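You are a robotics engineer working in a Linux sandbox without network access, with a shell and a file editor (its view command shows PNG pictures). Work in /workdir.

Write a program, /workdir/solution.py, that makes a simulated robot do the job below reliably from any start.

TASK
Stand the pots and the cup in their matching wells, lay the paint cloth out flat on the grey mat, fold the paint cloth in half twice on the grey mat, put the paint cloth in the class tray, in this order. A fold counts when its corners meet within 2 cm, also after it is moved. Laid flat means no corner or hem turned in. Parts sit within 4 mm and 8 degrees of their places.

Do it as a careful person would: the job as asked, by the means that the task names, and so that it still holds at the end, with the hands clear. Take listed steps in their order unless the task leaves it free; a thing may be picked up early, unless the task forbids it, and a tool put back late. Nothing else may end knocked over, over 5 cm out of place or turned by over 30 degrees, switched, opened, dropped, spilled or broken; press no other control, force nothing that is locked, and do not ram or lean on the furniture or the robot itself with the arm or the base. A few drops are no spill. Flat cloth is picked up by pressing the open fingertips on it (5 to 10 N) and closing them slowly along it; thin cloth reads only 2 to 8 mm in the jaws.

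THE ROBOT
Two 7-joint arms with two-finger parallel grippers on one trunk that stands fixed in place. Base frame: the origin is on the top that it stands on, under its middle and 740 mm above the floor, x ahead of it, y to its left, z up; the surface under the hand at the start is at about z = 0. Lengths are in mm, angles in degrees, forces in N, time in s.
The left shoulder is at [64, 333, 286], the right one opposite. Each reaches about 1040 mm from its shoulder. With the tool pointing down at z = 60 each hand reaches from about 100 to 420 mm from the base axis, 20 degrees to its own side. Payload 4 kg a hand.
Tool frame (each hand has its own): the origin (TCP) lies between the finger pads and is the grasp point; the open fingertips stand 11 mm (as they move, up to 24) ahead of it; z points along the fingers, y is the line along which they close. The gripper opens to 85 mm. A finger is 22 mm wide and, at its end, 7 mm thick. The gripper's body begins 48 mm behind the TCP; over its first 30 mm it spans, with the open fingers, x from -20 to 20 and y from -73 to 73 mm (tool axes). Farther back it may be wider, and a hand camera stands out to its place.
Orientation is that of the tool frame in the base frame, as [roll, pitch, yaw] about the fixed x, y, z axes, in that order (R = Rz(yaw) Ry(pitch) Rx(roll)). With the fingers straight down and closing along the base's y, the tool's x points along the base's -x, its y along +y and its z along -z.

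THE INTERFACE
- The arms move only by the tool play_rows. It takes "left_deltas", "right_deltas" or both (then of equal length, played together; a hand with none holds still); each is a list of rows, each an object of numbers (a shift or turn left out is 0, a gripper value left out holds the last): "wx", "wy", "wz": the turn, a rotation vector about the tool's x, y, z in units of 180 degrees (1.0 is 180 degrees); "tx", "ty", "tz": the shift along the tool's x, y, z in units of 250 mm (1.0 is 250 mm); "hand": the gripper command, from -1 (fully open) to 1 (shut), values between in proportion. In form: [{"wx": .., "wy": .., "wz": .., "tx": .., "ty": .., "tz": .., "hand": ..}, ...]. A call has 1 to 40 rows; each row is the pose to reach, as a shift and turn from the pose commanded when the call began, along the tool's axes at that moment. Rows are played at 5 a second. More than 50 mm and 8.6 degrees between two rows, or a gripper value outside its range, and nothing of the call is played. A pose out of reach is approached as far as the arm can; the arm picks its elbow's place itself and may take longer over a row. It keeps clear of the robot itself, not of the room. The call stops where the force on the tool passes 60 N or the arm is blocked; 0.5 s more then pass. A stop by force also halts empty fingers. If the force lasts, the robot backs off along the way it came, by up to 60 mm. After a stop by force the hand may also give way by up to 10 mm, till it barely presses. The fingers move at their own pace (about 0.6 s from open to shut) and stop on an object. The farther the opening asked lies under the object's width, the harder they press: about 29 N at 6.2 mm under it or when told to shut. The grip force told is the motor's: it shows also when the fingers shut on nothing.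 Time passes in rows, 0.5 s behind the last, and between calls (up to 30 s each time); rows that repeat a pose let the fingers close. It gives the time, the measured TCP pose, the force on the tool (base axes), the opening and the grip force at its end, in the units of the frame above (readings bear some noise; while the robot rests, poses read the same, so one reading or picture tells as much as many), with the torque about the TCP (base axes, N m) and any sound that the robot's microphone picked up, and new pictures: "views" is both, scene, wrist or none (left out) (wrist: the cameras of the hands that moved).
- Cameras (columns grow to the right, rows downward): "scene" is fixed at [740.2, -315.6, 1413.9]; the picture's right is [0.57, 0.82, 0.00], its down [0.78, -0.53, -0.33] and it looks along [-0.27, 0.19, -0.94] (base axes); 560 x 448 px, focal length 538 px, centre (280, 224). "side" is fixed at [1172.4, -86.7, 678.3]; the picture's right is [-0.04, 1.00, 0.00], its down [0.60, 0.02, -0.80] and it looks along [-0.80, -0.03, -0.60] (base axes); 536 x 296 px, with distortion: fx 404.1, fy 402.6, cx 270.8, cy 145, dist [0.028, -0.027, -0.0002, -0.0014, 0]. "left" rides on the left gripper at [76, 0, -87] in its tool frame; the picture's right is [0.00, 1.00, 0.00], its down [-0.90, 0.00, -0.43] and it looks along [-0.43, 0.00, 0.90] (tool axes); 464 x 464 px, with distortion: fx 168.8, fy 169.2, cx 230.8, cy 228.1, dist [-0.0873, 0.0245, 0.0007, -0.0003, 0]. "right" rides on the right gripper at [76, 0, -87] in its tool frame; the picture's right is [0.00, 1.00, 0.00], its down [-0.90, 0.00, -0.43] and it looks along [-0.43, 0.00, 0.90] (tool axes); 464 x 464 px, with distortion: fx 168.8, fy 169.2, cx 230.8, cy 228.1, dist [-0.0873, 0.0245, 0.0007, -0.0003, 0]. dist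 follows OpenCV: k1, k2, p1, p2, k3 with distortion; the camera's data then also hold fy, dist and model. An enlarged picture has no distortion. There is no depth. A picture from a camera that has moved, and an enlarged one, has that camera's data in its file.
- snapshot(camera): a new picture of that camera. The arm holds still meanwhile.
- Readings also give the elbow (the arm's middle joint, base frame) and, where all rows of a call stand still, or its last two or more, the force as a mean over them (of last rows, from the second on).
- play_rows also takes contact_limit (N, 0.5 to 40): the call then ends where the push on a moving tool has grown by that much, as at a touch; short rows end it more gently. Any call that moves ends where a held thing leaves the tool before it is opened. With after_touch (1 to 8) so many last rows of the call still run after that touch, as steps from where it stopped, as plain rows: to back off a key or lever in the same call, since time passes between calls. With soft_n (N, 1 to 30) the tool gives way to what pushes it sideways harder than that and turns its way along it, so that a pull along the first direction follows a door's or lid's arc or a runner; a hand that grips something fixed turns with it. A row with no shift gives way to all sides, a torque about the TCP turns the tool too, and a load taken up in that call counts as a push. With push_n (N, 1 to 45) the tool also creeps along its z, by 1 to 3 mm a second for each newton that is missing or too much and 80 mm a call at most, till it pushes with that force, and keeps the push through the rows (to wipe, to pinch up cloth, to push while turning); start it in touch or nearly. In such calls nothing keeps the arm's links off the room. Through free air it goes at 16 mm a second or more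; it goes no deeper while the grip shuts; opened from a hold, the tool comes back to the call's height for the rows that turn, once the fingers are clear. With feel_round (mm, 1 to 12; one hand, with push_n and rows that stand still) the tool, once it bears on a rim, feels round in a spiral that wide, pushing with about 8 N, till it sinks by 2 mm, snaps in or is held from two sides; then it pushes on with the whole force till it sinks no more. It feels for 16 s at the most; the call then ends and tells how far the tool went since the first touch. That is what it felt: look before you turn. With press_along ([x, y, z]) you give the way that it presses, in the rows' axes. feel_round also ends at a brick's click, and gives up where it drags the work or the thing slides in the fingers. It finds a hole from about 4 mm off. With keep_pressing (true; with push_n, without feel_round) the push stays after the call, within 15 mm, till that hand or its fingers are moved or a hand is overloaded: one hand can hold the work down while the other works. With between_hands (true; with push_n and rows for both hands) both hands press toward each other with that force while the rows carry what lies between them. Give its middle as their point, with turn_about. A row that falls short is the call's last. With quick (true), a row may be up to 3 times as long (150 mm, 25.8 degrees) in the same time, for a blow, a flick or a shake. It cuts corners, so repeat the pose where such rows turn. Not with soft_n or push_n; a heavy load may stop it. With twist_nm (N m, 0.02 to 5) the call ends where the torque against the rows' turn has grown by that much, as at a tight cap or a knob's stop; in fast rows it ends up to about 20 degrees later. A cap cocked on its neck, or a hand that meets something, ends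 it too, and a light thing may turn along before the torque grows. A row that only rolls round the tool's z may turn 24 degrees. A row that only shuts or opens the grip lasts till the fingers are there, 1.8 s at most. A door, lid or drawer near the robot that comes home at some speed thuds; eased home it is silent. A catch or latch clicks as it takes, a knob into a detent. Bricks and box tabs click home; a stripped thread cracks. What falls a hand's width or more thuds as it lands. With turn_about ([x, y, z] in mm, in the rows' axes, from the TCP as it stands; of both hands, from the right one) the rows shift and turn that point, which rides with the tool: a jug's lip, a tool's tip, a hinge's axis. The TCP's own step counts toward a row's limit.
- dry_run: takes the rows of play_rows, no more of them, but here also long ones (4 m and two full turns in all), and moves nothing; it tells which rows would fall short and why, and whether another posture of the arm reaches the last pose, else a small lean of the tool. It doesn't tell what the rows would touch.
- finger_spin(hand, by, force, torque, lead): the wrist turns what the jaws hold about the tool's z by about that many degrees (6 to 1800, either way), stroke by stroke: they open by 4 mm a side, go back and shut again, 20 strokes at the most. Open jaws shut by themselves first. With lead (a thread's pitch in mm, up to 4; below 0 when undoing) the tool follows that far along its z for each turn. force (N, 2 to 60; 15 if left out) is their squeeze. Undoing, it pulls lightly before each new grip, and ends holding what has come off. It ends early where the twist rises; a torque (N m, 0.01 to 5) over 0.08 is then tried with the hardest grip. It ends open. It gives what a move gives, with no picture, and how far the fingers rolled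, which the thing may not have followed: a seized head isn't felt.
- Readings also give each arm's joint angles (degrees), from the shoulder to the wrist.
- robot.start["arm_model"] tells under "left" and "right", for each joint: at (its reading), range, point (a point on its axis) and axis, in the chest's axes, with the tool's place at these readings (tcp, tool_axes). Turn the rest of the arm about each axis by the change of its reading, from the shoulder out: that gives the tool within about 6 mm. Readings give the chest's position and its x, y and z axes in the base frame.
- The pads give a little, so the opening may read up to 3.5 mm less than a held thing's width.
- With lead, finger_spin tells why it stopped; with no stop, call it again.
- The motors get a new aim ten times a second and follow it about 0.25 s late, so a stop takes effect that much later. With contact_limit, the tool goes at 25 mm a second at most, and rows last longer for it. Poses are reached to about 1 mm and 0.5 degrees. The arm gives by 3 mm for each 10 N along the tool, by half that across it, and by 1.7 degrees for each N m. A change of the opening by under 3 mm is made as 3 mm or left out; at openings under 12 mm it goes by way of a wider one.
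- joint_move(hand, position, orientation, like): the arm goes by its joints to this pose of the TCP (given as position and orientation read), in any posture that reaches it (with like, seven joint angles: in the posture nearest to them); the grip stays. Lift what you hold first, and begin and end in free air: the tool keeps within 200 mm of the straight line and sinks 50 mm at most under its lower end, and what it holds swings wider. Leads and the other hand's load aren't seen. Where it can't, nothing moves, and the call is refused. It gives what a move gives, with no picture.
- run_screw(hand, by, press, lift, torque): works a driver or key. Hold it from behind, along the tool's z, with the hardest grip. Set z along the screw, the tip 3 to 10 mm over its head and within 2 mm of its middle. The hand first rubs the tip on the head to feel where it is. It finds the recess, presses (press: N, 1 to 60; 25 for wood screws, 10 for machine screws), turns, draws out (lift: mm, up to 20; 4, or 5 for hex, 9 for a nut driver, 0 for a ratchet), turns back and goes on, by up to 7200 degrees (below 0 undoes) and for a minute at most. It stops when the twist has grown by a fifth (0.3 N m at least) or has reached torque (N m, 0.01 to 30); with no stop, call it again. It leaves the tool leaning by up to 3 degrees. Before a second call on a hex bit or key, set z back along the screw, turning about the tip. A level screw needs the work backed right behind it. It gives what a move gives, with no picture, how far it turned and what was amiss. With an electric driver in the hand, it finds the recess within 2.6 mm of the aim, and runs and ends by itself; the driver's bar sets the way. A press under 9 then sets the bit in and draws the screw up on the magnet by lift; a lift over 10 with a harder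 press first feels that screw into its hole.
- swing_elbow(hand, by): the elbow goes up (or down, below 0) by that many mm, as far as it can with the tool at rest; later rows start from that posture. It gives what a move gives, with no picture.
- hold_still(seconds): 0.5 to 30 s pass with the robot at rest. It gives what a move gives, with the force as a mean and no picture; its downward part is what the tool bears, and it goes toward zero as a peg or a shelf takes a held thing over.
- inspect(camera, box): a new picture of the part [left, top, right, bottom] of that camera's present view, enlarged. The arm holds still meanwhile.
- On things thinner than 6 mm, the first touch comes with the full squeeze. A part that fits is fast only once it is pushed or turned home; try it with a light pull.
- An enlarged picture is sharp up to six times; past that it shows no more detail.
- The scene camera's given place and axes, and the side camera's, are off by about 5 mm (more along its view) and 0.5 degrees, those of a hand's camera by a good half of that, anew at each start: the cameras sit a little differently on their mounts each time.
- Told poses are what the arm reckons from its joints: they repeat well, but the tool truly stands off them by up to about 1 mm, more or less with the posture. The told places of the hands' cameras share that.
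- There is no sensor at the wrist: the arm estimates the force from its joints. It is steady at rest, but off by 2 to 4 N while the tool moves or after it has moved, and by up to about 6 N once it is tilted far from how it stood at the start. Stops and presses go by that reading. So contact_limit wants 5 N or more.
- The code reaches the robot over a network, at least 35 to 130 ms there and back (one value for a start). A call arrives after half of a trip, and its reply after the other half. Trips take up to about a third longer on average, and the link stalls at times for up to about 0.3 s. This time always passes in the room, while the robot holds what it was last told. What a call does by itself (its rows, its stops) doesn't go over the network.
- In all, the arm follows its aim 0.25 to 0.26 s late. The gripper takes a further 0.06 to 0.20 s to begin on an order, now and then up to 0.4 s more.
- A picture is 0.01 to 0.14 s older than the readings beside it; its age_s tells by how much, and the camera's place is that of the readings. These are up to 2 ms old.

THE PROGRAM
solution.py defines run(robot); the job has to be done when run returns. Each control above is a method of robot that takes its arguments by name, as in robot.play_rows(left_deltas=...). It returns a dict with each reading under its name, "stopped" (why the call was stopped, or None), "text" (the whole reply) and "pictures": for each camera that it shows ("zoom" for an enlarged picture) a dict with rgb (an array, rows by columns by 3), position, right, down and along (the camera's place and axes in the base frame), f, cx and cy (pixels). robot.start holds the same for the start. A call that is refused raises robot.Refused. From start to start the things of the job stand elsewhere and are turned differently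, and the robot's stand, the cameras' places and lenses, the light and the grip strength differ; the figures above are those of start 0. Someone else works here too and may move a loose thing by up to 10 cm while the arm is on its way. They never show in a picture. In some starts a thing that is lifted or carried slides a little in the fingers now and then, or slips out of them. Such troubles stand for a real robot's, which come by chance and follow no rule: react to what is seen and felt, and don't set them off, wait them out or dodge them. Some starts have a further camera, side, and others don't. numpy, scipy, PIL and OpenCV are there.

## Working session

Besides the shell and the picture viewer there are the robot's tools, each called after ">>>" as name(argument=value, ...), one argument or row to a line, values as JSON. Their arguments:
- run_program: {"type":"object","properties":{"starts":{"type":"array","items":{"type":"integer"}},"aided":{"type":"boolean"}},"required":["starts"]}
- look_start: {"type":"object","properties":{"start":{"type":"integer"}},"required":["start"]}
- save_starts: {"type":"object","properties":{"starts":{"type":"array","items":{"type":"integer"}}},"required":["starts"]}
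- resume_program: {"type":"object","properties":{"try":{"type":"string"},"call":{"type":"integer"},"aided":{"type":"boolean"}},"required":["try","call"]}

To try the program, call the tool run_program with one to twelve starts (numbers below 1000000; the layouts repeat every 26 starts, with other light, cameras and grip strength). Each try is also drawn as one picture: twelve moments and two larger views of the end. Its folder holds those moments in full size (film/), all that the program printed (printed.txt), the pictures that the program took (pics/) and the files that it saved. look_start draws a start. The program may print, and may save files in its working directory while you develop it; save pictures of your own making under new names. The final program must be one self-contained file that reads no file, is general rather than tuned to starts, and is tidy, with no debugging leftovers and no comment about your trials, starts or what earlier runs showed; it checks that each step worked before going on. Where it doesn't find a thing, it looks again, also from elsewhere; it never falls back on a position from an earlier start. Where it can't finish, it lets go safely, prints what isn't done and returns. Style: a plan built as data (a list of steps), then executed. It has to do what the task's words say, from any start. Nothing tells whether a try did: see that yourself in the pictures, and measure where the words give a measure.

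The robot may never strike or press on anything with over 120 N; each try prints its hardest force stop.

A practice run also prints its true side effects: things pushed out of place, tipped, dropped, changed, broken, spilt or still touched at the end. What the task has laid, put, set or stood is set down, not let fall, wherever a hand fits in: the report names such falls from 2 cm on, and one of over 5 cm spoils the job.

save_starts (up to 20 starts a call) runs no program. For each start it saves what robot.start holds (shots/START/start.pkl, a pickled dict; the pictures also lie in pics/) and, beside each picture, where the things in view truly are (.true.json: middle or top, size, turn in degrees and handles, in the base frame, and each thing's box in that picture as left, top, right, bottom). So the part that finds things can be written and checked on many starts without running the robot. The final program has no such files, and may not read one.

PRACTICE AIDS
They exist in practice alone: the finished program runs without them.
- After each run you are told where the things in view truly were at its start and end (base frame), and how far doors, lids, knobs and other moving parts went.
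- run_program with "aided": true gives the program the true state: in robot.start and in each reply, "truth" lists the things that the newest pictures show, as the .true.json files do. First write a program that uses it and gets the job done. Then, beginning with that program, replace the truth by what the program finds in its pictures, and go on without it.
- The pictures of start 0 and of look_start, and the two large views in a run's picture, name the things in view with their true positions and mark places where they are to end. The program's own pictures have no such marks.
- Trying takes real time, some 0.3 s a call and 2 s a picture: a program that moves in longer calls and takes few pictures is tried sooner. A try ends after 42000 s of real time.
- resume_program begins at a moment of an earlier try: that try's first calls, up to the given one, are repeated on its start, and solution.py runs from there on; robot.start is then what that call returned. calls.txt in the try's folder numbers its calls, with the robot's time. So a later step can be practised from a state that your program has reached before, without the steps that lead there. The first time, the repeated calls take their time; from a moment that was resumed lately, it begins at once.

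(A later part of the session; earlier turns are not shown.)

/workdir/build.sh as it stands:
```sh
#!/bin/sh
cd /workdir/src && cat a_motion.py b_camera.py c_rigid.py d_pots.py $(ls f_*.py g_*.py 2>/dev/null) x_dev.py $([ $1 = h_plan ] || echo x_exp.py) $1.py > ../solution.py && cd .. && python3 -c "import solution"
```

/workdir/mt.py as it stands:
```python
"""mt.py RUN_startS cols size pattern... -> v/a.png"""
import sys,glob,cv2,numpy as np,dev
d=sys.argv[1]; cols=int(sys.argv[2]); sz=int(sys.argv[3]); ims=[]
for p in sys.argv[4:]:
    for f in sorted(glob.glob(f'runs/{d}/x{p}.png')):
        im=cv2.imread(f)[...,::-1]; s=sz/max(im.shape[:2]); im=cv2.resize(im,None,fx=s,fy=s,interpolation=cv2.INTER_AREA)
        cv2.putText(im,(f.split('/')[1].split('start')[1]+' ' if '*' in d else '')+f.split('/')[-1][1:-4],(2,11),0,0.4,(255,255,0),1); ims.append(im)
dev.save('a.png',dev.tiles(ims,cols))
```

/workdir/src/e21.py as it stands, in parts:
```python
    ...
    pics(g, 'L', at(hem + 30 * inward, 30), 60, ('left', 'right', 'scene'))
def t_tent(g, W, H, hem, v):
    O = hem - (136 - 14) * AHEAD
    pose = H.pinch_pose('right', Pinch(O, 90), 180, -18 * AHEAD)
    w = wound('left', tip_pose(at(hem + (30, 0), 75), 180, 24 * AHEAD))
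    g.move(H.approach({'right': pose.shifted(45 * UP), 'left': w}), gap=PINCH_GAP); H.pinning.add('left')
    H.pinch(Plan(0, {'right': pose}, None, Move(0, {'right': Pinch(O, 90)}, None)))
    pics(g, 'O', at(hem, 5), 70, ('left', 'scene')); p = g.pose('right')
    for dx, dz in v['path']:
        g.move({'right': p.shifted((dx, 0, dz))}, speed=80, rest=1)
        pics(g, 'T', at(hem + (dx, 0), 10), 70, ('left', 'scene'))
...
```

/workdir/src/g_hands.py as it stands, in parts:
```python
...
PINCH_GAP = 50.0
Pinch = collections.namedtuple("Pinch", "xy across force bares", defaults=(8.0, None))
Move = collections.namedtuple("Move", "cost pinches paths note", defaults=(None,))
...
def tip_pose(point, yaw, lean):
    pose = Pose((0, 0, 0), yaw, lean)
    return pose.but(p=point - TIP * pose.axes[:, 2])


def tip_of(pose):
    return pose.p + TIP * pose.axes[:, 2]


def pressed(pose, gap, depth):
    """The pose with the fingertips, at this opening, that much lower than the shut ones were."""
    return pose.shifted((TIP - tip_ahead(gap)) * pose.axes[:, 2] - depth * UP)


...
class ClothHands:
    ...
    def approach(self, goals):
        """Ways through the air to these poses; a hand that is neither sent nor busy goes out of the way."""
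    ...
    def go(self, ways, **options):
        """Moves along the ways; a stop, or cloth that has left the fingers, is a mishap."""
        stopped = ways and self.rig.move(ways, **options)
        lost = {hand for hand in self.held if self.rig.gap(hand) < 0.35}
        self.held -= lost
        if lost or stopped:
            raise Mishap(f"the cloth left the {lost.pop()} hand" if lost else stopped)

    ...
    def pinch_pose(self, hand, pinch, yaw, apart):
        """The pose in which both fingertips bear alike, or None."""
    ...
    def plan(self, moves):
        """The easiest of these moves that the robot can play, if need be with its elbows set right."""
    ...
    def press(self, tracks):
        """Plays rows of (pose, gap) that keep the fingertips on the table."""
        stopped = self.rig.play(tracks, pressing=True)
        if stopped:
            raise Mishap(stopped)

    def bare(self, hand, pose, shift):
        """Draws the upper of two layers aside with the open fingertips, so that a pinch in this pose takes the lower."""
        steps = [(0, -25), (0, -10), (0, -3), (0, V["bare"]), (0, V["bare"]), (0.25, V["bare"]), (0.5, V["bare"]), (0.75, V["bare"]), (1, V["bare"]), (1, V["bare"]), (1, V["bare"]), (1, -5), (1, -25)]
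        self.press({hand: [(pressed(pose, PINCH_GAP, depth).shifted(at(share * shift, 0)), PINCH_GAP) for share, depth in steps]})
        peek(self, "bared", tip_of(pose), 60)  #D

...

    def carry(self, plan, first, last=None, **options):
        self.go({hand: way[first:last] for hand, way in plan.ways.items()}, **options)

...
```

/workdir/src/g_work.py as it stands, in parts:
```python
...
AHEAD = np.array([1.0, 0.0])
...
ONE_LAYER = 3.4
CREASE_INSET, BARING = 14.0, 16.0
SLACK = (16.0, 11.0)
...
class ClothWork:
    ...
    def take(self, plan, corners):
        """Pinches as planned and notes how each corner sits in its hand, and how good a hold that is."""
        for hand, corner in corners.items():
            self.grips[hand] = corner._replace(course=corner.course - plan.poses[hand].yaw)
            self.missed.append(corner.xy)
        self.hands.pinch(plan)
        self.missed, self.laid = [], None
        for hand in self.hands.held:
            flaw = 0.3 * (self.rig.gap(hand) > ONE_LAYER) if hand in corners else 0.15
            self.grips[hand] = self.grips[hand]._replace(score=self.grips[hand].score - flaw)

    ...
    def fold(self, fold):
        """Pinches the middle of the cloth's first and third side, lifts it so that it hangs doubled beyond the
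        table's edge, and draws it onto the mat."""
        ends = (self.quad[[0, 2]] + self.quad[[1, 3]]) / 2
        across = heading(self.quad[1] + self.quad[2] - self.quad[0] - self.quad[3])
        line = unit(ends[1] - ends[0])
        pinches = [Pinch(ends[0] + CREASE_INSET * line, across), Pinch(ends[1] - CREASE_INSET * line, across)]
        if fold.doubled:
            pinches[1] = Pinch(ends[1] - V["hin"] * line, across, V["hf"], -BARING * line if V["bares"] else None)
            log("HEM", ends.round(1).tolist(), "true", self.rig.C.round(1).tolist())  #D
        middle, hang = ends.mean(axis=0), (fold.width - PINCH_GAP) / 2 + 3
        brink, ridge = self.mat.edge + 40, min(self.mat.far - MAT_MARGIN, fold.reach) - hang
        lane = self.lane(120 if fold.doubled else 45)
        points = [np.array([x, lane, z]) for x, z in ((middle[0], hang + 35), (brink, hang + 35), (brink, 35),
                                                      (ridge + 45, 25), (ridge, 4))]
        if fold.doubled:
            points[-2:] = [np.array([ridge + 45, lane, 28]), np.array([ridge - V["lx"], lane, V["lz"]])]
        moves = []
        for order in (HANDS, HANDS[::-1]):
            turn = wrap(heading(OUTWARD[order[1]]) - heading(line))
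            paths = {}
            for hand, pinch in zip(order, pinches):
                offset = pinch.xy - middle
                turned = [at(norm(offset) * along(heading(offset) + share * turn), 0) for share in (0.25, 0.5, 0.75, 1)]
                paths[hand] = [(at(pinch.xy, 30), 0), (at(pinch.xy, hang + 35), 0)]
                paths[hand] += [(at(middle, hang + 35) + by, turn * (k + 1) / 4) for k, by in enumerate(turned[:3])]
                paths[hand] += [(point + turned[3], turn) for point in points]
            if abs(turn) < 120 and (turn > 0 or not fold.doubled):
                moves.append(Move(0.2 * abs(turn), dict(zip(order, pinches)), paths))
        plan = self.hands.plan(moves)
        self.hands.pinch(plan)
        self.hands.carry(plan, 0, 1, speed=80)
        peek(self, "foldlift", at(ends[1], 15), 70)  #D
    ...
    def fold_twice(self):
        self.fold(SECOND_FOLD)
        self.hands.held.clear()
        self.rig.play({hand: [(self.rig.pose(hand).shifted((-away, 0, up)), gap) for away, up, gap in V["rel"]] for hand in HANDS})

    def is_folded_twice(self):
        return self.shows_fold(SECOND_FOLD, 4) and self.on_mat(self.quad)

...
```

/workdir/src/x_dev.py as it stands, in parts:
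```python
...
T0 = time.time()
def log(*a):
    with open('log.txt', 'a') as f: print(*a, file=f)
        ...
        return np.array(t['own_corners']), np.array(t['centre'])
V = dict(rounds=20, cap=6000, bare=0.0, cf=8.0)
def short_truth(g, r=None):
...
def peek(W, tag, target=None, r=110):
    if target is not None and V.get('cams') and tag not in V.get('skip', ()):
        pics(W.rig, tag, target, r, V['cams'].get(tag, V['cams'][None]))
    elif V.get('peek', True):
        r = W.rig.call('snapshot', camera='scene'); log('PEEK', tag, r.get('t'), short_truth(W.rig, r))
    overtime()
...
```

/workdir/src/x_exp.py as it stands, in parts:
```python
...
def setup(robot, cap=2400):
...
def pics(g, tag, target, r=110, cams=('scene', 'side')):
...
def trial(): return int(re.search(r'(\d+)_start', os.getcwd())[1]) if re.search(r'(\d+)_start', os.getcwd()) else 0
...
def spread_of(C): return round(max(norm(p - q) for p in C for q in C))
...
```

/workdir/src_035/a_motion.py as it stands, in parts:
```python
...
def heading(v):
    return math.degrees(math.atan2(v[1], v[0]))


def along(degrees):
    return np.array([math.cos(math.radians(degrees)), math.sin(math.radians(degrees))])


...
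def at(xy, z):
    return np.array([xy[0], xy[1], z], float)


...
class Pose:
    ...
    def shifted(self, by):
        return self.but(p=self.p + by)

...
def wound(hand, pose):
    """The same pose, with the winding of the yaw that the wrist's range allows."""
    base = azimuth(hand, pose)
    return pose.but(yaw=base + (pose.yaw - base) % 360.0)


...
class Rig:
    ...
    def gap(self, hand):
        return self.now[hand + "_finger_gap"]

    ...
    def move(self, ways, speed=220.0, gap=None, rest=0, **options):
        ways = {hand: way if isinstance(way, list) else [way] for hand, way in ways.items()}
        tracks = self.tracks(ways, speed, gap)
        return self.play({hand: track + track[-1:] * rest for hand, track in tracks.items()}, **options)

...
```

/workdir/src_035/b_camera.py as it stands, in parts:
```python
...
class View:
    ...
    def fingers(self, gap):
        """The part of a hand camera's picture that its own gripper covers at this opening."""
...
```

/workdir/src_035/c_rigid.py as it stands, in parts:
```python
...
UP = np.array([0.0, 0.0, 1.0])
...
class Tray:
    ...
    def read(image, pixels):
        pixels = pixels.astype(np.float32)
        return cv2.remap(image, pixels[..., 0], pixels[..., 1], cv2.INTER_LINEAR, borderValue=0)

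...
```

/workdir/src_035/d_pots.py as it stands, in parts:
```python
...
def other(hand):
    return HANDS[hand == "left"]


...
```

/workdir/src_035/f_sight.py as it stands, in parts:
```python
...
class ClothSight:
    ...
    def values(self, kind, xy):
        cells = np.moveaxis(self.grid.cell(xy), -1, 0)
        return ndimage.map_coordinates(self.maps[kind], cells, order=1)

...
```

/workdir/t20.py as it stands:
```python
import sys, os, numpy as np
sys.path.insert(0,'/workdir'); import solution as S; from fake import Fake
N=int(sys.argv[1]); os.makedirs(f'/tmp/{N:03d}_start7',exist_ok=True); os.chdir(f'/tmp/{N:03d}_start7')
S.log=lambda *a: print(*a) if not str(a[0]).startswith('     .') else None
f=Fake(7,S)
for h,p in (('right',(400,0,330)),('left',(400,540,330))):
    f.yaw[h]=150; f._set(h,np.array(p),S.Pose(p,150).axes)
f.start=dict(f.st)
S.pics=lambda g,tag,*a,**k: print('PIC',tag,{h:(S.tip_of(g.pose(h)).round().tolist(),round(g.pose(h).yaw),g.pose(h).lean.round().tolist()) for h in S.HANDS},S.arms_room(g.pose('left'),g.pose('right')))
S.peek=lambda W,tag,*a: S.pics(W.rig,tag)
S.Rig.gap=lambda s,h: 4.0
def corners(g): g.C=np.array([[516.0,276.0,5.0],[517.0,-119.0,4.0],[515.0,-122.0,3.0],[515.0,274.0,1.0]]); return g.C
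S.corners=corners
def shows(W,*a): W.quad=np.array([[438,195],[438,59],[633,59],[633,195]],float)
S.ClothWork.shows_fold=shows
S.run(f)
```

>>> resume_program(
  try="037_start7",
  call=139,
  aided=true,
)

```text
start 7: the program ran to its end; ended at 353 s after 26 calls; force stops 0; side effects: paint cloth is still touched; picture: runs/039_start7/film.png
truly, at the start (base frame, mm): white class paint pot middle [185.0, -190.0, 22.0], turned -121.0 degrees; yellow class paint pot middle [117.0, -45.0, 22.0], turned -12.0 degrees; red class paint pot middle [605.0, -163.0, 22.0], turned -13.0 degrees; blue class paint pot middle [-2.0, -114.0, 22.0], turned 59.0 degrees; black class paint pot middle [246.0, -204.0, 22.0], turned -113.0 degrees; green rinsing cup middle [500.0, -189.0, 30.0], turned -98.0 degrees; paint cloth middle [263.0, -396.0, 22.0], its own corners [[289.0, -406.0, 1.0], [178.0, -483.0, 3.0], [347.0, -448.0, 1.0], [275.0, -240.0, 1.0]], 30% lying open; grey mat top [410.0, 120.0, 0.0], turned -90.0 degrees; class tray top [522.0, -362.0, 6.0], turned -90.0 degrees; class tray middle [495.0, -362.0, 10.0], turned -90.0 degrees
truly, at the end (base frame, mm): white class paint pot middle [404.0, -263.0, 28.0], turned -92.0 degrees; yellow class paint pot middle [403.0, -300.0, 28.0], turned -49.0 degrees; red class paint pot middle [403.0, -339.0, 28.0], turned -14.0 degrees; blue class paint pot middle [403.0, -377.0, 28.0], turned 109.0 degrees; black class paint pot middle [403.0, -415.0, 28.0], turned -73.0 degrees; green rinsing cup middle [406.0, -455.0, 36.0], turned -98.0 degrees; paint cloth middle [453.0, 75.0, 8.0], its own corners [[533.0, 247.0, 1.0], [522.0, -105.0, 3.0], [517.0, -119.0, 4.0], [518.0, 269.0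, 1.0]], 50% lying open; grey mat top [410.0, 120.0, 0.0], turned -90.0 degrees; class tray top [522.0, -362.0, 6.0], turned -90.0 degrees; class tray middle [495.0, -362.0, 10.0], turned -90.0 degrees; folded teal t-shirt middle [530.0, 497.0, 10.0], turned -91.0 degrees; folded teal t-shirt middle [531.0, 505.0, 31.0], turned -89.0 degrees
```

>>> resume_program(
  try="037_start7",
  call=139,
  aided=true,
)

```text
start 7: the program ran to its end; ended at 339 s after 4 calls; force stops 0; side effects: none; picture: runs/040_start7/film.png
truly, at the start (base frame, mm): white class paint pot middle [185.0, -190.0, 22.0], turned -121.0 degrees; yellow class paint pot middle [117.0, -45.0, 22.0], turned -12.0 degrees; red class paint pot middle [605.0, -163.0, 22.0], turned -13.0 degrees; blue class paint pot middle [-2.0, -114.0, 22.0], turned 59.0 degrees; black class paint pot middle [246.0, -204.0, 22.0], turned -113.0 degrees; green rinsing cup middle [500.0, -189.0, 30.0], turned -98.0 degrees; paint cloth middle [263.0, -396.0, 22.0], its own corners [[289.0, -406.0, 1.0], [178.0, -483.0, 3.0], [347.0, -448.0, 1.0], [275.0, -240.0, 1.0]], 30% lying open; grey mat top [410.0, 120.0, 0.0], turned -90.0 degrees; class tray top [522.0, -362.0, 6.0], turned -90.0 degrees; class tray middle [495.0, -362.0, 10.0], turned -90.0 degrees
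truly, at the end (base frame, mm): white class paint pot middle [404.0, -263.0, 28.0], turned -92.0 degrees; yellow class paint pot middle [403.0, -300.0, 28.0], turned -49.0 degrees; red class paint pot middle [403.0, -339.0, 28.0], turned -14.0 degrees; blue class paint pot middle [403.0, -377.0, 28.0], turned 109.0 degrees; black class paint pot middle [403.0, -415.0, 28.0], turned -73.0 degrees; green rinsing cup middle [406.0, -455.0, 36.0], turned -98.0 degrees; paint cloth middle [453.0, 77.0, 2.0], its own corners [[516.0, 276.0, 5.0], [517.0, -119.0, 4.0], [515.0, -122.0, 3.0], [515.0, 274.0, 1.0]], 52% lying open; grey mat top [410.0, 120.0, 0.0], turned -90.0 degrees; class tray top [522.0, -362.0, 6.0], turned -90.0 degrees; folded teal t-shirt middle [530.0, 497.0, 10.0], turned -91.0 degrees; folded teal t-shirt middle [531.0, 505.0, 31.0], turned -89.0 degrees
```

```bash
cd /workdir; cat > l.sh <<'E'
#!/bin/sh
for r in "$@"; do echo "== $r"; grep -hv "^     \.\|^       !\|dry:" runs/${r}_start*/log.txt | cut -c1-210 | sed 's/, /,/g'; done
E
chmod +x l.sh; ./l.sh 039 040; python3 mt.py 039_start7 5 260 '*_right' '04*_left'; cp v/a.png v/b.png;  python3 mt.py 040_start7 5 260 '*_left' '*scene'; python3 -c "
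import cv2,numpy as np
a,b=cv2.imread('v/b.png'),cv2.imread('v/a.png'); w=max(a.shape[1],b.shape[1]); f=lambda x:np.pad(x,((0,0),(0,w-x.shape[1]),(0,0))); cv2.imwrite('v/a.png',np.vstack([f(a[::-1,::-1]),f(b)]))"
```

```text
== 039
VARIANT {'d': 24,'out': 14,'lean': 4,'force': 7}
PIC 1 sP 343.4 ('[[516,276,5],[517,-119,4],[515,-122,3],[515,274,1]]',0.52) {'left': ([511,77,0],270,38.1),'right': ([506,-7,57],90,85.2)}
PIC 2 sH 345.9 ('[[528,259,5],[520,-114,4],[517,-120,3],[518,269,1]]',0.51) {'left': ([501,76,2],270,12.3),'right': ([506,-7,57],90,85.2)}
HALF [0.2,-1.9,6.5] 12.3
PIC 3 sC 350.9 ('[[529,259,5],[520,-114,4],[517,-120,3],[518,269,1]]',0.51) {'left': ([498,77,2],270,3.9),'right': ([506,-7,57],90,85.2)}
SCOOP 24 14 4 1.3 3.4 3.9 [4.1,0.2,5.9] [497.9  77.1   2. ]
PIC 4 L 353.0 ('[[533,247,1],[522,-105,3],[517,-119,4],[518,269,1]]',0.5) {'left': ([488,77,52],270,2.1),'right': ([505,-7,57],90,85.2)}
END 353.0 224
== 040
VARIANT {'path': [(0,30),(-50,30),(-50,70),(-20,105)]}
Traceback (most recent call last):
  File "solution.py",line 2173,in run
    C = corners(g); f(g,W,H,C[:,:2].mean(axis=0),v)
                    ~^^^^^^^^^^^^^^^^^^^^^^^^^^^^^^^^^^^
  File "solution.py",line 2164,in t_tent
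    H.pinch(Plan(0,{'right': pose},None,Move(0,{'right': Pinch(O,90)},None)))
    ~~~~~~~^^^^^^^^^^^^^^^^^^^^^^^^^^^^^^^^^^^^^^^^^^^^^^^^^^^^^^^^^^^^^^^^^^^^^^^^
  File "solution.py",line 1536,in pinch
    self.press({hand: [(pressed(pose,PINCH_GAP,depth),PINCH_GAP) for depth in (-25,-12,-6,-2,1,2,2,2)]
    ~~~~~~~~~~^^^^^^^^^^^^^^^^^^^^^^^^^^^^^^^^^^^^^^^^^^^^^^^^^^^^^^^^^^^^^^^^^^^^^^^^^^^^^^^^^^^^^^^^^^^^^^^^^^
  File "solution.py",line 1519,in press
    stopped = self.rig.play(tracks,pressing=True)
  File "solution.py",line 188,in play
    reply = self.call("play_rows",**{h + "_deltas": self.rows(h,t) for h,t in parts.items()},**options)
  File "solution.py",line 150,in call
    reply = getattr(self.robot,name)(**arguments)
Refused: row 1 steps farther than a row can; nothing moved

END 339.0 24Traceback (most recent call last):
  File "/workdir/mt.py", line 8, in <module>
    dev.save('a.png',dev.tiles(ims,cols))
                     ~~~~~~~~~^^^^^^^^^^
  File "/workdir/dev.py", line 21, in tiles
    H=max(i.shape[0] for i in ims);W=max(i.shape[1] for i in ims)
ValueError: max() iterable argument is empty
```

View /workdir/v/a.png

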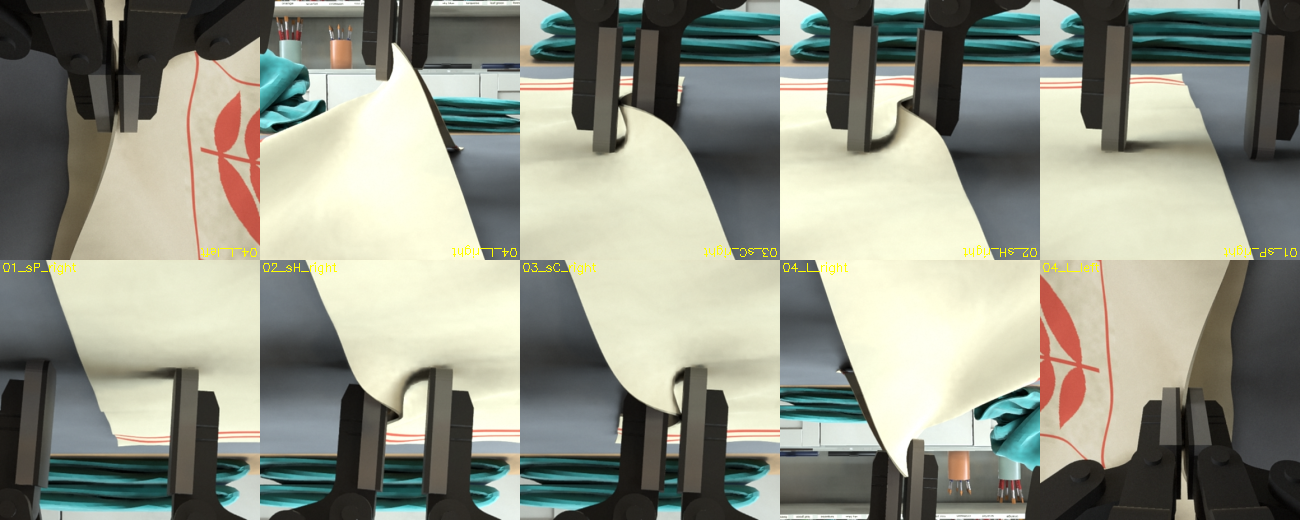

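```bash
cd /workdir && head -8 runs/040_start7/log.txt | cut -c1-330; grep "^     \." runs/039_start7/log.txt | cut -c1-150;  grep "^     \." runs/038_start7/log.txt | cut -c1-150 | tail -7
```

```text
VARIANT {'path': [(0, 30), (-50, 30), (-50, 70), (-20, 105)]}
     . t=334.8 R14 l:[554.5,77.0,95.8] F[0,-1,3] g50.1 q[34,65,37,48,-37,99,-7] r:[385.6,77.8,71.3] F[0,0,0] g50.1 q[61,40,0,101,28,33,-83] 
     . t=339.0 R24 r:[385.9,78.2,122.8] F[-1,0,-2] g50.1 q[100,51,69,100,-46,50,-17] 
       ! right hand out of reach, approached as far as the arm can: row 2 (row 2: the arm would meet the other arm; short by 10.0 mm and 0.0 degrees)
Traceback (most recent call last):
  File "solution.py", line 2173, in run
    C = corners(g); f(g, W, H, C[:, :2].mean(axis=0), v)
                    ~^^^^^^^^^^^^^^^^^^^^^^^^^^^^^^^^^^^
```

```bash
cd /workdir
python3 - <<'E'
s=open('src/e21.py').read()
a=s.index('def t_tent'); b=s.index('def run')
s=s[:a]+'''
def close(g, H, poses, force=8, wide=50):
    H.press({h: [(pressed(p, wide, depth), wide) for depth in (-25, -12, -6, -2, 1, 2, 2, 2)] for h, p in poses.items()})
    depth = {h: 2 + np.clip(0.6 * (force - g.now[h + "_ft_force"][2]), -1, 8) for h in poses}
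    gaps = (wide, wide, *np.linspace(wide, 13, 7)[1:], 0, 0)
    H.press({h: [(pressed(p, x, depth[h]), x) for x in gaps] for h, p in poses.items()})
    H.held |= set(poses); log('CLOSE', {h: (g.gap(h), round(g.now[h + '_ft_force'][2])) for h in poses})
def t_tent(g, W, H, hem, v):
    O = hem - (136 - 14) * AHEAD
    pose = H.pinch_pose('right', Pinch(O, 90), 180, -24 * AHEAD)
    w = wound('left', tip_pose(at(hem + (25, 0), 55), 180, 24 * AHEAD))
    g.move(H.approach({'right': pose.shifted(45 * UP), 'left': w}), gap=PINCH_GAP)
    close(g, H, {'right': pose})
    pics(g, 'O', at(hem, 5), 70, ('left', 'scene')); p = g.pose('right')
    for dx, dz, lx in v['path']:
        g.move({'right': p.shifted((dx, 0, dz)), 'left': w.shifted((lx, 0, 0))}, speed=80, rest=1)
        pics(g, 'T', at(hem + (dx, 0), 10), 70, ('left', 'scene'))
VARS = {41: (t_tent, dict(path=[(0, 30, 0), (-50, 30, -35), (-50, 70, -35), (-40, 105, -35)]))}
'''+s[b:]
open('src/e21.py','w').write(s)
E
./build.sh e21 && for n in 41; do python3 t20.py $n | grep -v "^       !" | cut -c1-200; done
```

```text
VARIANT {'path': [(0, 30, 0), (-50, 30, -35), (-50, 70, -35), (-40, 105, -35)]}
CLOSE {'right': (4.0, 0)}
PIC O {'left': ([541.0, 77.0, 55.0], 180, [24.0, 0.0]), 'right': ([394.0, 77.0, -2.0], 180, [-24.0, 0.0])} 83
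PIC T {'left': ([541.0, 77.0, 55.0], 180, [24.0, 0.0]), 'right': ([394.0, 77.0, 28.0], 180, [-24.0, 0.0])} 68
PIC T {'left': ([506.0, 77.0, 55.0], 180, [24.0, -0.0]), 'right': ([344.0, 77.0, 28.0], 180, [-24.0, 0.0])} 81
PIC T {'left': ([506.0, 77.0, 55.0], 180, [24.0, 0.0]), 'right': ([344.0, 77.0, 68.0], 180, [-24.0, 0.0])} 69
PIC T {'left': ([506.0, 77.0, 55.0], 180, [24.0, -0.0]), 'right': ([354.0, 77.0, 103.0], 180, [-24.0, 0.0])} 59
END 14.6 0
```

>>> resume_program(
  try="037_start7",
  call=139,
  aided=true,
)

```text
start 7: the program ran to its end; ended at 352 s after 24 calls; force stops 0; side effects: paint cloth is still touched; picture: runs/041_start7/film.png
truly, at the start (base frame, mm): white class paint pot middle [185.0, -190.0, 22.0], turned -121.0 degrees; yellow class paint pot middle [117.0, -45.0, 22.0], turned -12.0 degrees; red class paint pot middle [605.0, -163.0, 22.0], turned -13.0 degrees; blue class paint pot middle [-2.0, -114.0, 22.0], turned 59.0 degrees; black class paint pot middle [246.0, -204.0, 22.0], turned -113.0 degrees; green rinsing cup middle [500.0, -189.0, 30.0], turned -98.0 degrees; paint cloth middle [263.0, -396.0, 22.0], its own corners [[289.0, -406.0, 1.0], [178.0, -483.0, 3.0], [347.0, -448.0, 1.0], [275.0, -240.0, 1.0]], 30% lying open; grey mat top [410.0, 120.0, 0.0], turned -90.0 degrees; class tray top [522.0, -362.0, 6.0], turned -90.0 degrees; class tray middle [495.0, -362.0, 10.0], turned -90.0 degrees
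truly, at the end (base frame, mm): white class paint pot middle [404.0, -263.0, 28.0], turned -92.0 degrees; yellow class paint pot middle [403.0, -300.0, 28.0], turned -49.0 degrees; red class paint pot middle [403.0, -339.0, 28.0], turned -14.0 degrees; blue class paint pot middle [403.0, -377.0, 28.0], turned 109.0 degrees; black class paint pot middle [403.0, -415.0, 28.0], turned -73.0 degrees; green rinsing cup middle [406.0, -455.0, 36.0], turned -98.0 degrees; paint cloth middle [393.0, 76.0, 31.0], its own corners [[468.0, 196.0, 5.0], [448.0, -60.0, 5.0], [446.0, -63.0, 4.0], [468.0, 197.0, 1.0]], 32% lying open; grey mat top [410.0, 120.0, 0.0], turned -90.0 degrees; class tray top [522.0, -362.0, 6.0], turned -90.0 degrees; folded teal t-shirt middle [530.0, 497.0, 10.0], turned -91.0 degrees; folded teal t-shirt middle [531.0, 505.0, 31.0], turned -89.0 degrees; class tray middle [495.0, -362.0, 10.0], turned -90.0 degrees
```

```bash
cd /workdir; ./l.sh 041; python3 mt.py 041_start7 5 300 '*_left' '*scene'
```

```text
== 041
VARIANT {'path': [(0,30,0),(-50,30,-35),(-50,70,-35),(-40,105,-35)]}
CLOSE {'right': (2.1,6)}
PIC 1 O 345.0 ('[[500,269,5],[490,-116,5],[487,-118,4],[499,268,1]]',0.49) {'left': ([540,78,54],180,50.1),'right': ([395,78,5],180,2.1)}
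PIC 2 T 346.6 ('[[498,264,6],[488,-114,4],[485,-116,3],[498,263,1]]',0.48) {'left': ([541,77,55],180,50.1),'right': ([395,78,35],180,2.1)}
PIC 3 T 348.4 ('[[495,234,6],[480,-86,4],[478,-89,3],[495,234,1]]',0.45) {'left': ([505,77,55],180,50.1),'right': ([345,77,36],180,2.4)}
PIC 4 T 349.9 ('[[481,218,6],[464,-73,4],[462,-75,3],[481,219,1]]',0.39) {'left': ([506,77,54],180,50.1),'right': ([345,78,75],180,2.1)}
PIC 5 T 351.4 ('[[468,196,5],[448,-60,5],[446,-63,4],[468,197,1]]',0.32) {'left': ([506,77,56],180,50.1),'right': ([355,78,111],180,2.1)}
END 351.4 224
```

View /workdir/v/a.png

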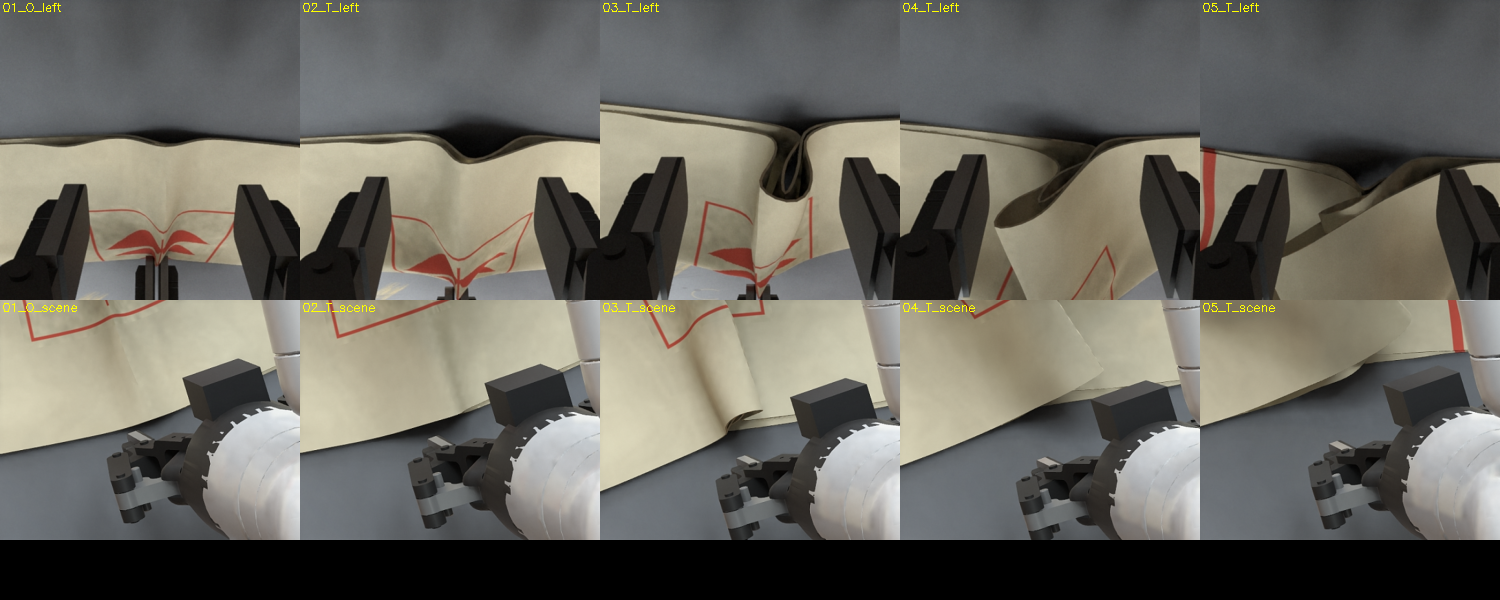

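```bash
cd /workdir
python3 - <<'E'
s=open('src/e21.py').read()
b=s.index('VARS =');c=s.index('def run')
s=s[:b]+'''
def guided(g, W, H, hem, v):
    off = np.array([0, v.get('dy', 0)]); line = along(v.get('skew', 0)); wide = v.get('wide', 50); hover = v.get('hover', 4.5)
    O, Hm = hem + off - (136 - v.get('oin', 14)) * line, hem + off - v.get('hin', 20) * line
    o = H.pinch_pose('right', Pinch(O, 90), 180 + heading(line), -18 * line); h = H.pinch_pose('left', Pinch(Hm, 90), 180 + heading(line), 18 * line)
    g.move(H.approach({'right': o.shifted(45 * UP), 'left': h.shifted(45 * UP)}), gap=PINCH_GAP)
    H.press({'right': [(pressed(o, 50, d), 50) for d in (-25, -12, -6, -2, 1, 2, 2, 2)], 'left': [(pressed(h, wide, min(d, -hover)), wide) for d in (-25, -12, -6, -2, 1, 2, 2, 2)]})
    depth = 2 + np.clip(0.6 * (8 - g.now["right_ft_force"][2]), -1, 8); log('F', g.now['right_ft_force'], g.now['left_ft_force'])
    H.press({'right': [(pressed(o, x, depth), x) for x in (50, 50, *np.linspace(50, 13, 7)[1:], 0, 0)]}); H.held.add('right')
    back = at(-v['drag'] * line, 0); up = v.get('up', 20) * UP
    H.press({'right': [(o.shifted(a * up + b * back), None) for a, b in ((0.5, 0), (1, 0.33), (1, 0.67), (1, 1), (1, 1))], 'left': [(pressed(h, wide, -hover).shifted(b * back), wide) for b in (0, 0.33, 0.67, 1, 1)]})
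    pics(g, 'T', at(Hm, 12) + back, 45, ('left',))
    H.press({'left': [(pressed(h, x, -hover).shifted(back), x) for x in (*np.linspace(wide, 13, 5)[1:], 0, 0)]}); H.held.add('left')
    pics(g, 'C', at(Hm, 12) + back, 45, ('left',))
    g.move({'right': o.shifted(back + 60 * UP), 'left': h.shifted(back + 60 * UP)}, speed=80, rest=1)
    pics(g, 'L', at(Hm, 50) + back, 60, ('left',))
VARS = {42: (guided, dict(drag=20)), 43: (guided, dict(drag=32, dy=3)), 44: (guided, dict(drag=12, dy=-3))}
'''+s[c:]
open('src/e21.py','w').write(s)
E
./build.sh e21 && for n in 42; do python3 t20.py $n | grep -v "^       !" | cut -c1-200; done
```

```text
VARIANT {'drag': 20}
F [0.0, 0.0, 0.0] [0.0, 0.0, 0.0]
PIC T {'left': ([475.0, 77.0, 5.0], 180, [18.0, 0.0]), 'right': ([374.0, 77.0, 23.0], 180, [-18.0, 0.0])} 44
PIC C {'left': ([476.0, 77.0, 8.0], 180, [18.0, 0.0]), 'right': ([374.0, 77.0, 23.0], 180, [-18.0, 0.0])} 44
PIC L {'left': ([476.0, 77.0, 63.0], 180, [18.0, 0.0]), 'right': ([374.0, 77.0, 63.0], 180, [-18.0, 0.0])} 43
END 13.8 0
```

>>> resume_program(
  try="037_start7",
  call=139,
  aided=true,
)

```text
start 7: the program ran to its end; ended at 358 s after 13 calls; force stops 0; side effects: paint cloth is still touched; picture: runs/042_start7/film.png
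truly, at the start (base frame, mm): white class paint pot middle [185.0, -190.0, 22.0], turned -121.0 degrees; yellow class paint pot middle [117.0, -45.0, 22.0], turned -12.0 degrees; red class paint pot middle [605.0, -163.0, 22.0], turned -13.0 degrees; blue class paint pot middle [-2.0, -114.0, 22.0], turned 59.0 degrees; black class paint pot middle [246.0, -204.0, 22.0], turned -113.0 degrees; green rinsing cup middle [500.0, -189.0, 30.0], turned -98.0 degrees; paint cloth middle [263.0, -396.0, 22.0], its own corners [[289.0, -406.0, 1.0], [178.0, -483.0, 3.0], [347.0, -448.0, 1.0], [275.0, -240.0, 1.0]], 30% lying open; grey mat top [410.0, 120.0, 0.0], turned -90.0 degrees; class tray top [522.0, -362.0, 6.0], turned -90.0 degrees; class tray middle [495.0, -362.0, 10.0], turned -90.0 degrees
truly, at the end (base frame, mm): white class paint pot middle [404.0, -263.0, 28.0], turned -92.0 degrees; yellow class paint pot middle [403.0, -300.0, 28.0], turned -49.0 degrees; red class paint pot middle [403.0, -339.0, 28.0], turned -14.0 degrees; blue class paint pot middle [403.0, -377.0, 28.0], turned 109.0 degrees; black class paint pot middle [403.0, -415.0, 28.0], turned -73.0 degrees; green rinsing cup middle [406.0, -455.0, 36.0], turned -98.0 degrees; paint cloth middle [436.0, 78.0, 18.0], its own corners [[509.0, 226.0, 5.0], [498.0, -67.0, 3.0], [492.0, -79.0, 3.0], [506.0, 227.0, 1.0]], 40% lying open; grey mat top [410.0, 120.0, 0.0], turned -90.0 degrees; class tray top [522.0, -362.0, 6.0], turned -90.0 degrees; folded teal t-shirt middle [530.0, 497.0, 10.0], turned -91.0 degrees; folded teal t-shirt middle [531.0, 505.0, 31.0], turned -89.0 degrees; class tray middle [495.0, -362.0, 10.0], turned -90.0 degrees; teal t-shirt middle [274.0, 513.0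, 31.0], its own corners (two of the hem, then the upper outer ends) [[197.0, 506.0, 1.0], [269.0, 516.0, 1.0], [325.0, 412.0, 1.0], [220.0, 588.0, 1.0]], the middle of its top edge [359.0, 489.0, 5.0], 20% lying open
```

```bash
cd /workdir; ./l.sh 042; python3 mt.py 042_start7 3 360 '*_left'
```

```text
== 042
VARIANT {'drag': 20}
F [-0.2,1.4,5.1] [0.1,-3.1,0.4]
PIC 1 T 348.2 ('[[487,264,5],[483,-109,4],[481,-111,4],[486,262,1]]',0.48) {'left': ([474,78,4],180,49.5),'right': ([374,78,24],180,3.9)}
PIC 2 C 356.1 ('[[503,248,5],[495,-86,3],[489,-98,3],[500,249,1]]',0.46) {'left': ([475,78,8],180,4.5),'right': ([374,78,23],180,3.9)}
PIC 3 L 357.8 ('[[509,226,5],[498,-67,3],[492,-79,3],[506,227,1]]',0.4) {'left': ([474,78,63],180,4.5),'right': ([374,77,63],180,3.9)}
END 357.8 258
```

View /workdir/v/a.png

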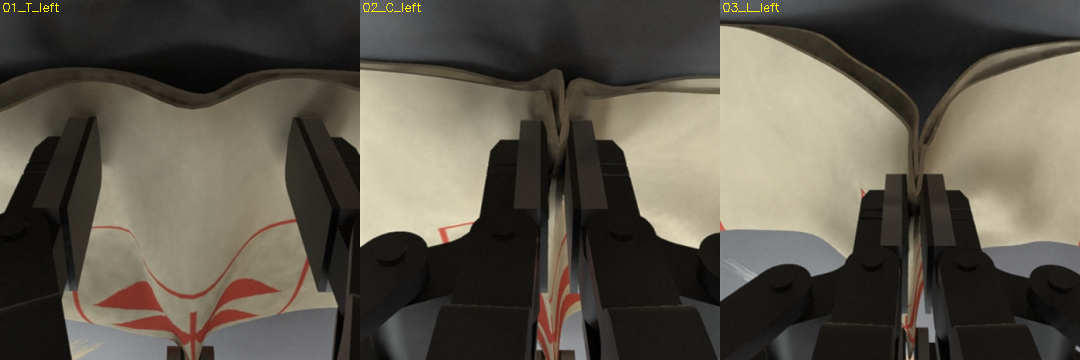

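```bash
cd /workdir
python3 - <<'E'
s=open('src/g_hands.py').read()
a=s.index('    def bare(self'); b=s.index('    def carry(self')
s=s[:a]+'''    def touch_down(self, plan, hovering=None):
        """Sets the open fingertips on the cloth; returns how deep each hand must go to press with its pinch's force."""
        self.go(self.approach({hand: pose.shifted(45 * UP) for hand, pose in plan.poses.items()}), gap=PINCH_GAP)
        self.press({hand: [(pressed(pose, PINCH_GAP, min(depth, -V["hover"] if hand == hovering else 2)), PINCH_GAP)
                           for depth in (-25, -12, -6, -2, 1, 2, 2, 2)] for hand, pose in plan.poses.items()})
        return {hand: 2 + np.clip(0.6 * (pinch.force - self.rig.now[hand + "_ft_force"][2]), -1, 8)
                for hand, pinch in plan.move.pinches.items()}

    def close(self, poses, depths):
        """Closes the fingers slowly, with their tips kept at these depths."""
        gaps = (PINCH_GAP, PINCH_GAP, *np.linspace(PINCH_GAP, 13, 7)[1:], 0)
        self.held |= set(poses)
        self.press({hand: [(pressed(pose, gap, depths[hand]), gap) for gap in gaps] for hand, pose in poses.items()})
        log("PINCH", {h: (self.rig.gap(h), round(self.rig.now[h + "_ft_force"][2]), round(depths[h], 1)) for h in poses})  #D
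        self.go({})

    def pinch(self, plan):
        """Presses the open fingertips on the cloth and closes them along it."""
        self.close(plan.poses, self.touch_down(plan))

    def pinch_doubled(self, plan, at_crease, back):
        """Pinches doubled cloth at its crease and at its open side.

        There a pinch may leave the lower layer behind. So the crease is pinched first and drawn back, which raises
        both layers between the other hand's fingers."""
        at_hem = other(at_crease)
        crease, hem = plan.poses[at_crease], plan.poses[at_hem]
        self.close({at_crease: crease}, self.touch_down(plan, at_hem))
        shares = (0, 0.25, 0.5, 0.75, 1, 1)
        self.press({at_crease: [(crease.shifted(at(share * back, V["up"] * min(0.5 + 2 * share, 1))), None) for share in shares],
                    at_hem: [(pressed(hem, PINCH_GAP, -V["hover"]).shifted(at(share * back, 0)), PINCH_GAP) for share in shares]})
        peek(self, "tent", at(tip_of(hem)[:2] + back, 12), 45)  #D
        self.close({at_hem: hem.shifted(at(back, 0))}, {at_hem: -V["hover2"]})
        peek(self, "shut", at(tip_of(hem)[:2] + back, 12), 45)  #D

'''+s[b:]
s=s.replace('"xy across force bares", defaults=(8.0, None))','"xy across force", defaults=(8.0,))')
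open('src/g_hands.py','w').write(s)

s=open('src/g_work.py').read()
s=s.replace('''            pinches[1] = Pinch(ends[1] - V["hin"] * line, across, V["hf"], -BARING * line if V["bares"] else None)
''','''            pinches[1] = Pinch(ends[1] - V["hin"] * line, across)
''')
s=s.replace('''        middle, hang = ends.mean(axis=0), (fold''','''        back = -V["drag"] * line * fold.doubled
        middle, hang = ends.mean(axis=0) + back, (fold''')
s=s.replace('''                offset = pinch.xy - middle
''','''                offset = pinch.xy + back - middle
''')
s=s.replace('''[(at(pinch.xy, 30), 0), (at(pinch.xy, hang + 35), 0)]''','''[(at(middle + offset, z), 0) for z in (30 + 20 * fold.doubled, hang + 35)]''')
s=s.replace('''        self.hands.pinch(plan)
        self.hands.carry(plan, 0, 1, speed=80)
        peek(self, "foldlift", at(ends[1], 15), 70)  #D''','''        if fold.doubled:
            self.hands.pinch_doubled(plan, next(iter(plan.poses)), back)
        else:
            self.hands.pinch(plan)
        self.hands.carry(plan, 0, 1, speed=80)
        peek(self, "foldlift", at(ends[1] + back, 35), 70)  #D''')
s=s.replace('''        if fold.doubled:
            for way in plan.ways.values():
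                way[-2:] = [tip_pose(tip_of(p), p.yaw, p.lean - V["ll"] * AHEAD) for p in way[-2:]]
''','')
s=s.replace('ridge - V["lx"], lane','ridge, lane').replace('CREASE_INSET, BARING = 14.0, 16.0','CREASE_INSET = 14.0')
open('src/g_work.py','w').write(s)

s=open('src/x_dev.py').read()
s=s.replace("V = dict(rounds=20, cap=6000, bare=0.0, cf=8.0)","V = dict(rounds=20, cap=6000, cf=8.0, hin=20, drag=32, up=20, hover=4.5, hover2=4.5, lz=18, rel=[(0, 0, 20), (0, 0, 40), (12, -3, 40), (26, -3, 40), (34, 4, 40), (36, 25, 40), (36, 60, 40)])")
open('src/x_dev.py','w').write(s)

open('src/e22.py','w').write('''
VARS = {43: dict(drag=34, dy=3), 44: dict(drag=46, dy=-3, hover=7, hover2=12)}
def run(robot):
    g, W, H = setup(robot, 2500); v = VARS[trial()]; log('VARIANT', v); V.update(v)
    V['cams'] = {None: ('scene',), 'tent': ('left',), 'shut': ('left',), 'foldlift': ('left',), 'foldlaid': ('left', 'scene')}
    try:
        C = corners(g); hem = C[:, :2].mean(axis=0) + (1, v.get('dy', 0))
        W.quad = hem + np.array([(-138, 196), (-138, -196), (0, -196), (0, 196)]) + np.outer([1, 1, -1, -1], (0, v.get('skew', 0)))
        W.fold_twice(); ok = W.is_folded_twice(); log('TWICE', ok, W.quad.round().tolist(), spread_of(g.C))
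    except Exception as e:
        import traceback; log(traceback.format_exc())
    log('END', g.now['t'], round(time.time() - T0))
''')
E
./build.sh e22 && for n in 43; do python3 t20.py $n | grep -v "^       !" | cut -c1-200; done
```

```text
VARIANT {'drag': 34, 'dy': 3}
HEM [[378.8, 80.2], [516.8, 80.2]] true [[516.0, 276.0, 5.0], [517.0, -119.0, 4.0], [515.0, -122.0, 3.0], [515.0, 274.0, 1.0]]
  plan 2 162 18 None {'right': (180, [-18.0, -0.0]), 'left': (180, [18.0, 0.0])}
   dry: ok
PINCH {'right': (4.0, 0, np.float64(6.8))}
PIC tent {'left': ([462.0, 80.0, 5.0], 180, [18.0, 0.0]), 'right': ([359.0, 80.0, 23.0], 180, [-18.0, 0.0])} 46
PINCH {'left': (4.0, 0, -4.5)}
PIC shut {'left': ([463.0, 80.0, 8.0], 180, [18.0, 0.0]), 'right': ([359.0, 80.0, 23.0], 180, [-18.0, 0.0])} 46
PIC foldlift {'left': ([463.0, 80.0, 50.0], 180, [20.0, 0.0]), 'right': ([359.0, 80.0, 50.0], 180, [-20.0, 0.0])} 54
PIC foldhang {'left': ([738.0, 50.0, 209.0], 270, [-6.0, 22.0]), 'right': ([738.0, -54.0, 208.0], 270, [-6.0, -22.0])} 64
PIC foldlaid {'left': ([456.0, 50.0, 18.0], 270, [-0.0, 20.0]), 'right': ([456.0, -54.0, 18.0], 270, [0.0, -20.0])} 54
TWICE None [[438.0, 195.0], [438.0, 59.0], [633.0, 59.0], [633.0, 195.0]] 398
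END 28.8 0
```

>>> resume_program(
  try="037_start7",
  call=139,
  aided=true,
)

```text
start 7: the program ran to its end; ended at 391 s after 24 calls; force stops 0; side effects: none; picture: runs/043_start7/film.png
truly, at the start (base frame, mm): white class paint pot middle [185.0, -190.0, 22.0], turned -121.0 degrees; yellow class paint pot middle [117.0, -45.0, 22.0], turned -12.0 degrees; red class paint pot middle [605.0, -163.0, 22.0], turned -13.0 degrees; blue class paint pot middle [-2.0, -114.0, 22.0], turned 59.0 degrees; black class paint pot middle [246.0, -204.0, 22.0], turned -113.0 degrees; green rinsing cup middle [500.0, -189.0, 30.0], turned -98.0 degrees; paint cloth middle [263.0, -396.0, 22.0], its own corners [[289.0, -406.0, 1.0], [178.0, -483.0, 3.0], [347.0, -448.0, 1.0], [275.0, -240.0, 1.0]], 30% lying open; grey mat top [410.0, 120.0, 0.0], turned -90.0 degrees; class tray top [522.0, -362.0, 6.0], turned -90.0 degrees; class tray middle [495.0, -362.0, 10.0], turned -90.0 degrees
truly, at the end (base frame, mm): white class paint pot middle [404.0, -263.0, 28.0], turned -92.0 degrees; yellow class paint pot middle [403.0, -300.0, 28.0], turned -49.0 degrees; red class paint pot middle [403.0, -339.0, 28.0], turned -14.0 degrees; blue class paint pot middle [403.0, -377.0, 28.0], turned 109.0 degrees; black class paint pot middle [403.0, -415.0, 28.0], turned -73.0 degrees; green rinsing cup middle [406.0, -455.0, 36.0], turned -98.0 degrees; paint cloth middle [536.0, 8.0, 4.0], its own corners [[620.0, 78.0, 1.0], [629.0, 74.0, 8.0], [631.0, 74.0, 7.0], [631.0, 69.0, 1.0]], 26% lying open; grey mat top [410.0, 120.0, 0.0], turned -90.0 degrees; class tray top [522.0, -362.0, 6.0], turned -90.0 degrees; teal t-shirt middle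 [274.0, 513.0, 31.0], its own corners (two of the hem, then the upper outer ends) [[197.0, 506.0, 1.0], [269.0, 516.0, 1.0], [325.0, 412.0, 1.0], [220.0, 588.0, 1.0]], the middle of its top edge [359.0, 489.0, 5.0], 20% lying open; folded teal t-shirt middle [531.0, 505.0, 31.0], turned -89.0 degrees; folded teal t-shirt middle [530.0, 497.0, 10.0], turned -91.0 degrees; class tray middle [495.0, -362.0, 10.0], turned -90.0 degrees
```

>>> resume_program(
  try="037_start7",
  call=139,
  aided=true,
)

```text
start 7: the program ran to its end; ended at 378 s after 24 calls; force stops 0; side effects: none; picture: runs/044_start7/film.png
truly, at the start (base frame, mm): white class paint pot middle [185.0, -190.0, 22.0], turned -121.0 degrees; yellow class paint pot middle [117.0, -45.0, 22.0], turned -12.0 degrees; red class paint pot middle [605.0, -163.0, 22.0], turned -13.0 degrees; blue class paint pot middle [-2.0, -114.0, 22.0], turned 59.0 degrees; black class paint pot middle [246.0, -204.0, 22.0], turned -113.0 degrees; green rinsing cup middle [500.0, -189.0, 30.0], turned -98.0 degrees; paint cloth middle [263.0, -396.0, 22.0], its own corners [[289.0, -406.0, 1.0], [178.0, -483.0, 3.0], [347.0, -448.0, 1.0], [275.0, -240.0, 1.0]], 30% lying open; grey mat top [410.0, 120.0, 0.0], turned -90.0 degrees; class tray top [522.0, -362.0, 6.0], turned -90.0 degrees; class tray middle [495.0, -362.0, 10.0], turned -90.0 degrees
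truly, at the end (base frame, mm): white class paint pot middle [404.0, -263.0, 28.0], turned -92.0 degrees; yellow class paint pot middle [403.0, -300.0, 28.0], turned -49.0 degrees; red class paint pot middle [403.0, -339.0, 28.0], turned -14.0 degrees; blue class paint pot middle [403.0, -377.0, 28.0], turned 109.0 degrees; black class paint pot middle [403.0, -415.0, 28.0], turned -73.0 degrees; green rinsing cup middle [406.0, -455.0, 36.0], turned -98.0 degrees; paint cloth middle [530.0, 14.0, 4.0], its own corners [[610.0, 87.0, 1.0], [620.0, 87.0, 7.0], [622.0, 86.0, 6.0], [624.0, 77.0, 1.0]], 26% lying open; grey mat top [410.0, 120.0, 0.0], turned -90.0 degrees; class tray top [522.0, -362.0, 6.0], turned -90.0 degrees; teal t-shirt middle [274.0, 513.0, 31.0], its own corners (two of the hem, then the upper outer ends) [[197.0, 506.0, 1.0], [269.0, 516.0, 1.0], [325.0, 412.0, 1.0], [220.0, 588.0, 1.0]], the middle of its top edge [359.0, 489.0, 5.0], 20% lying open; folded teal t-shirt middle [531.0, 505.0, 31.0], turned -89.0 degrees; folded teal t-shirt middle [530.0, 497.0, 10.0], turned -91.0 degrees; class tray middle [495.0, -362.0, 10.0], turned -90.0 degrees
```

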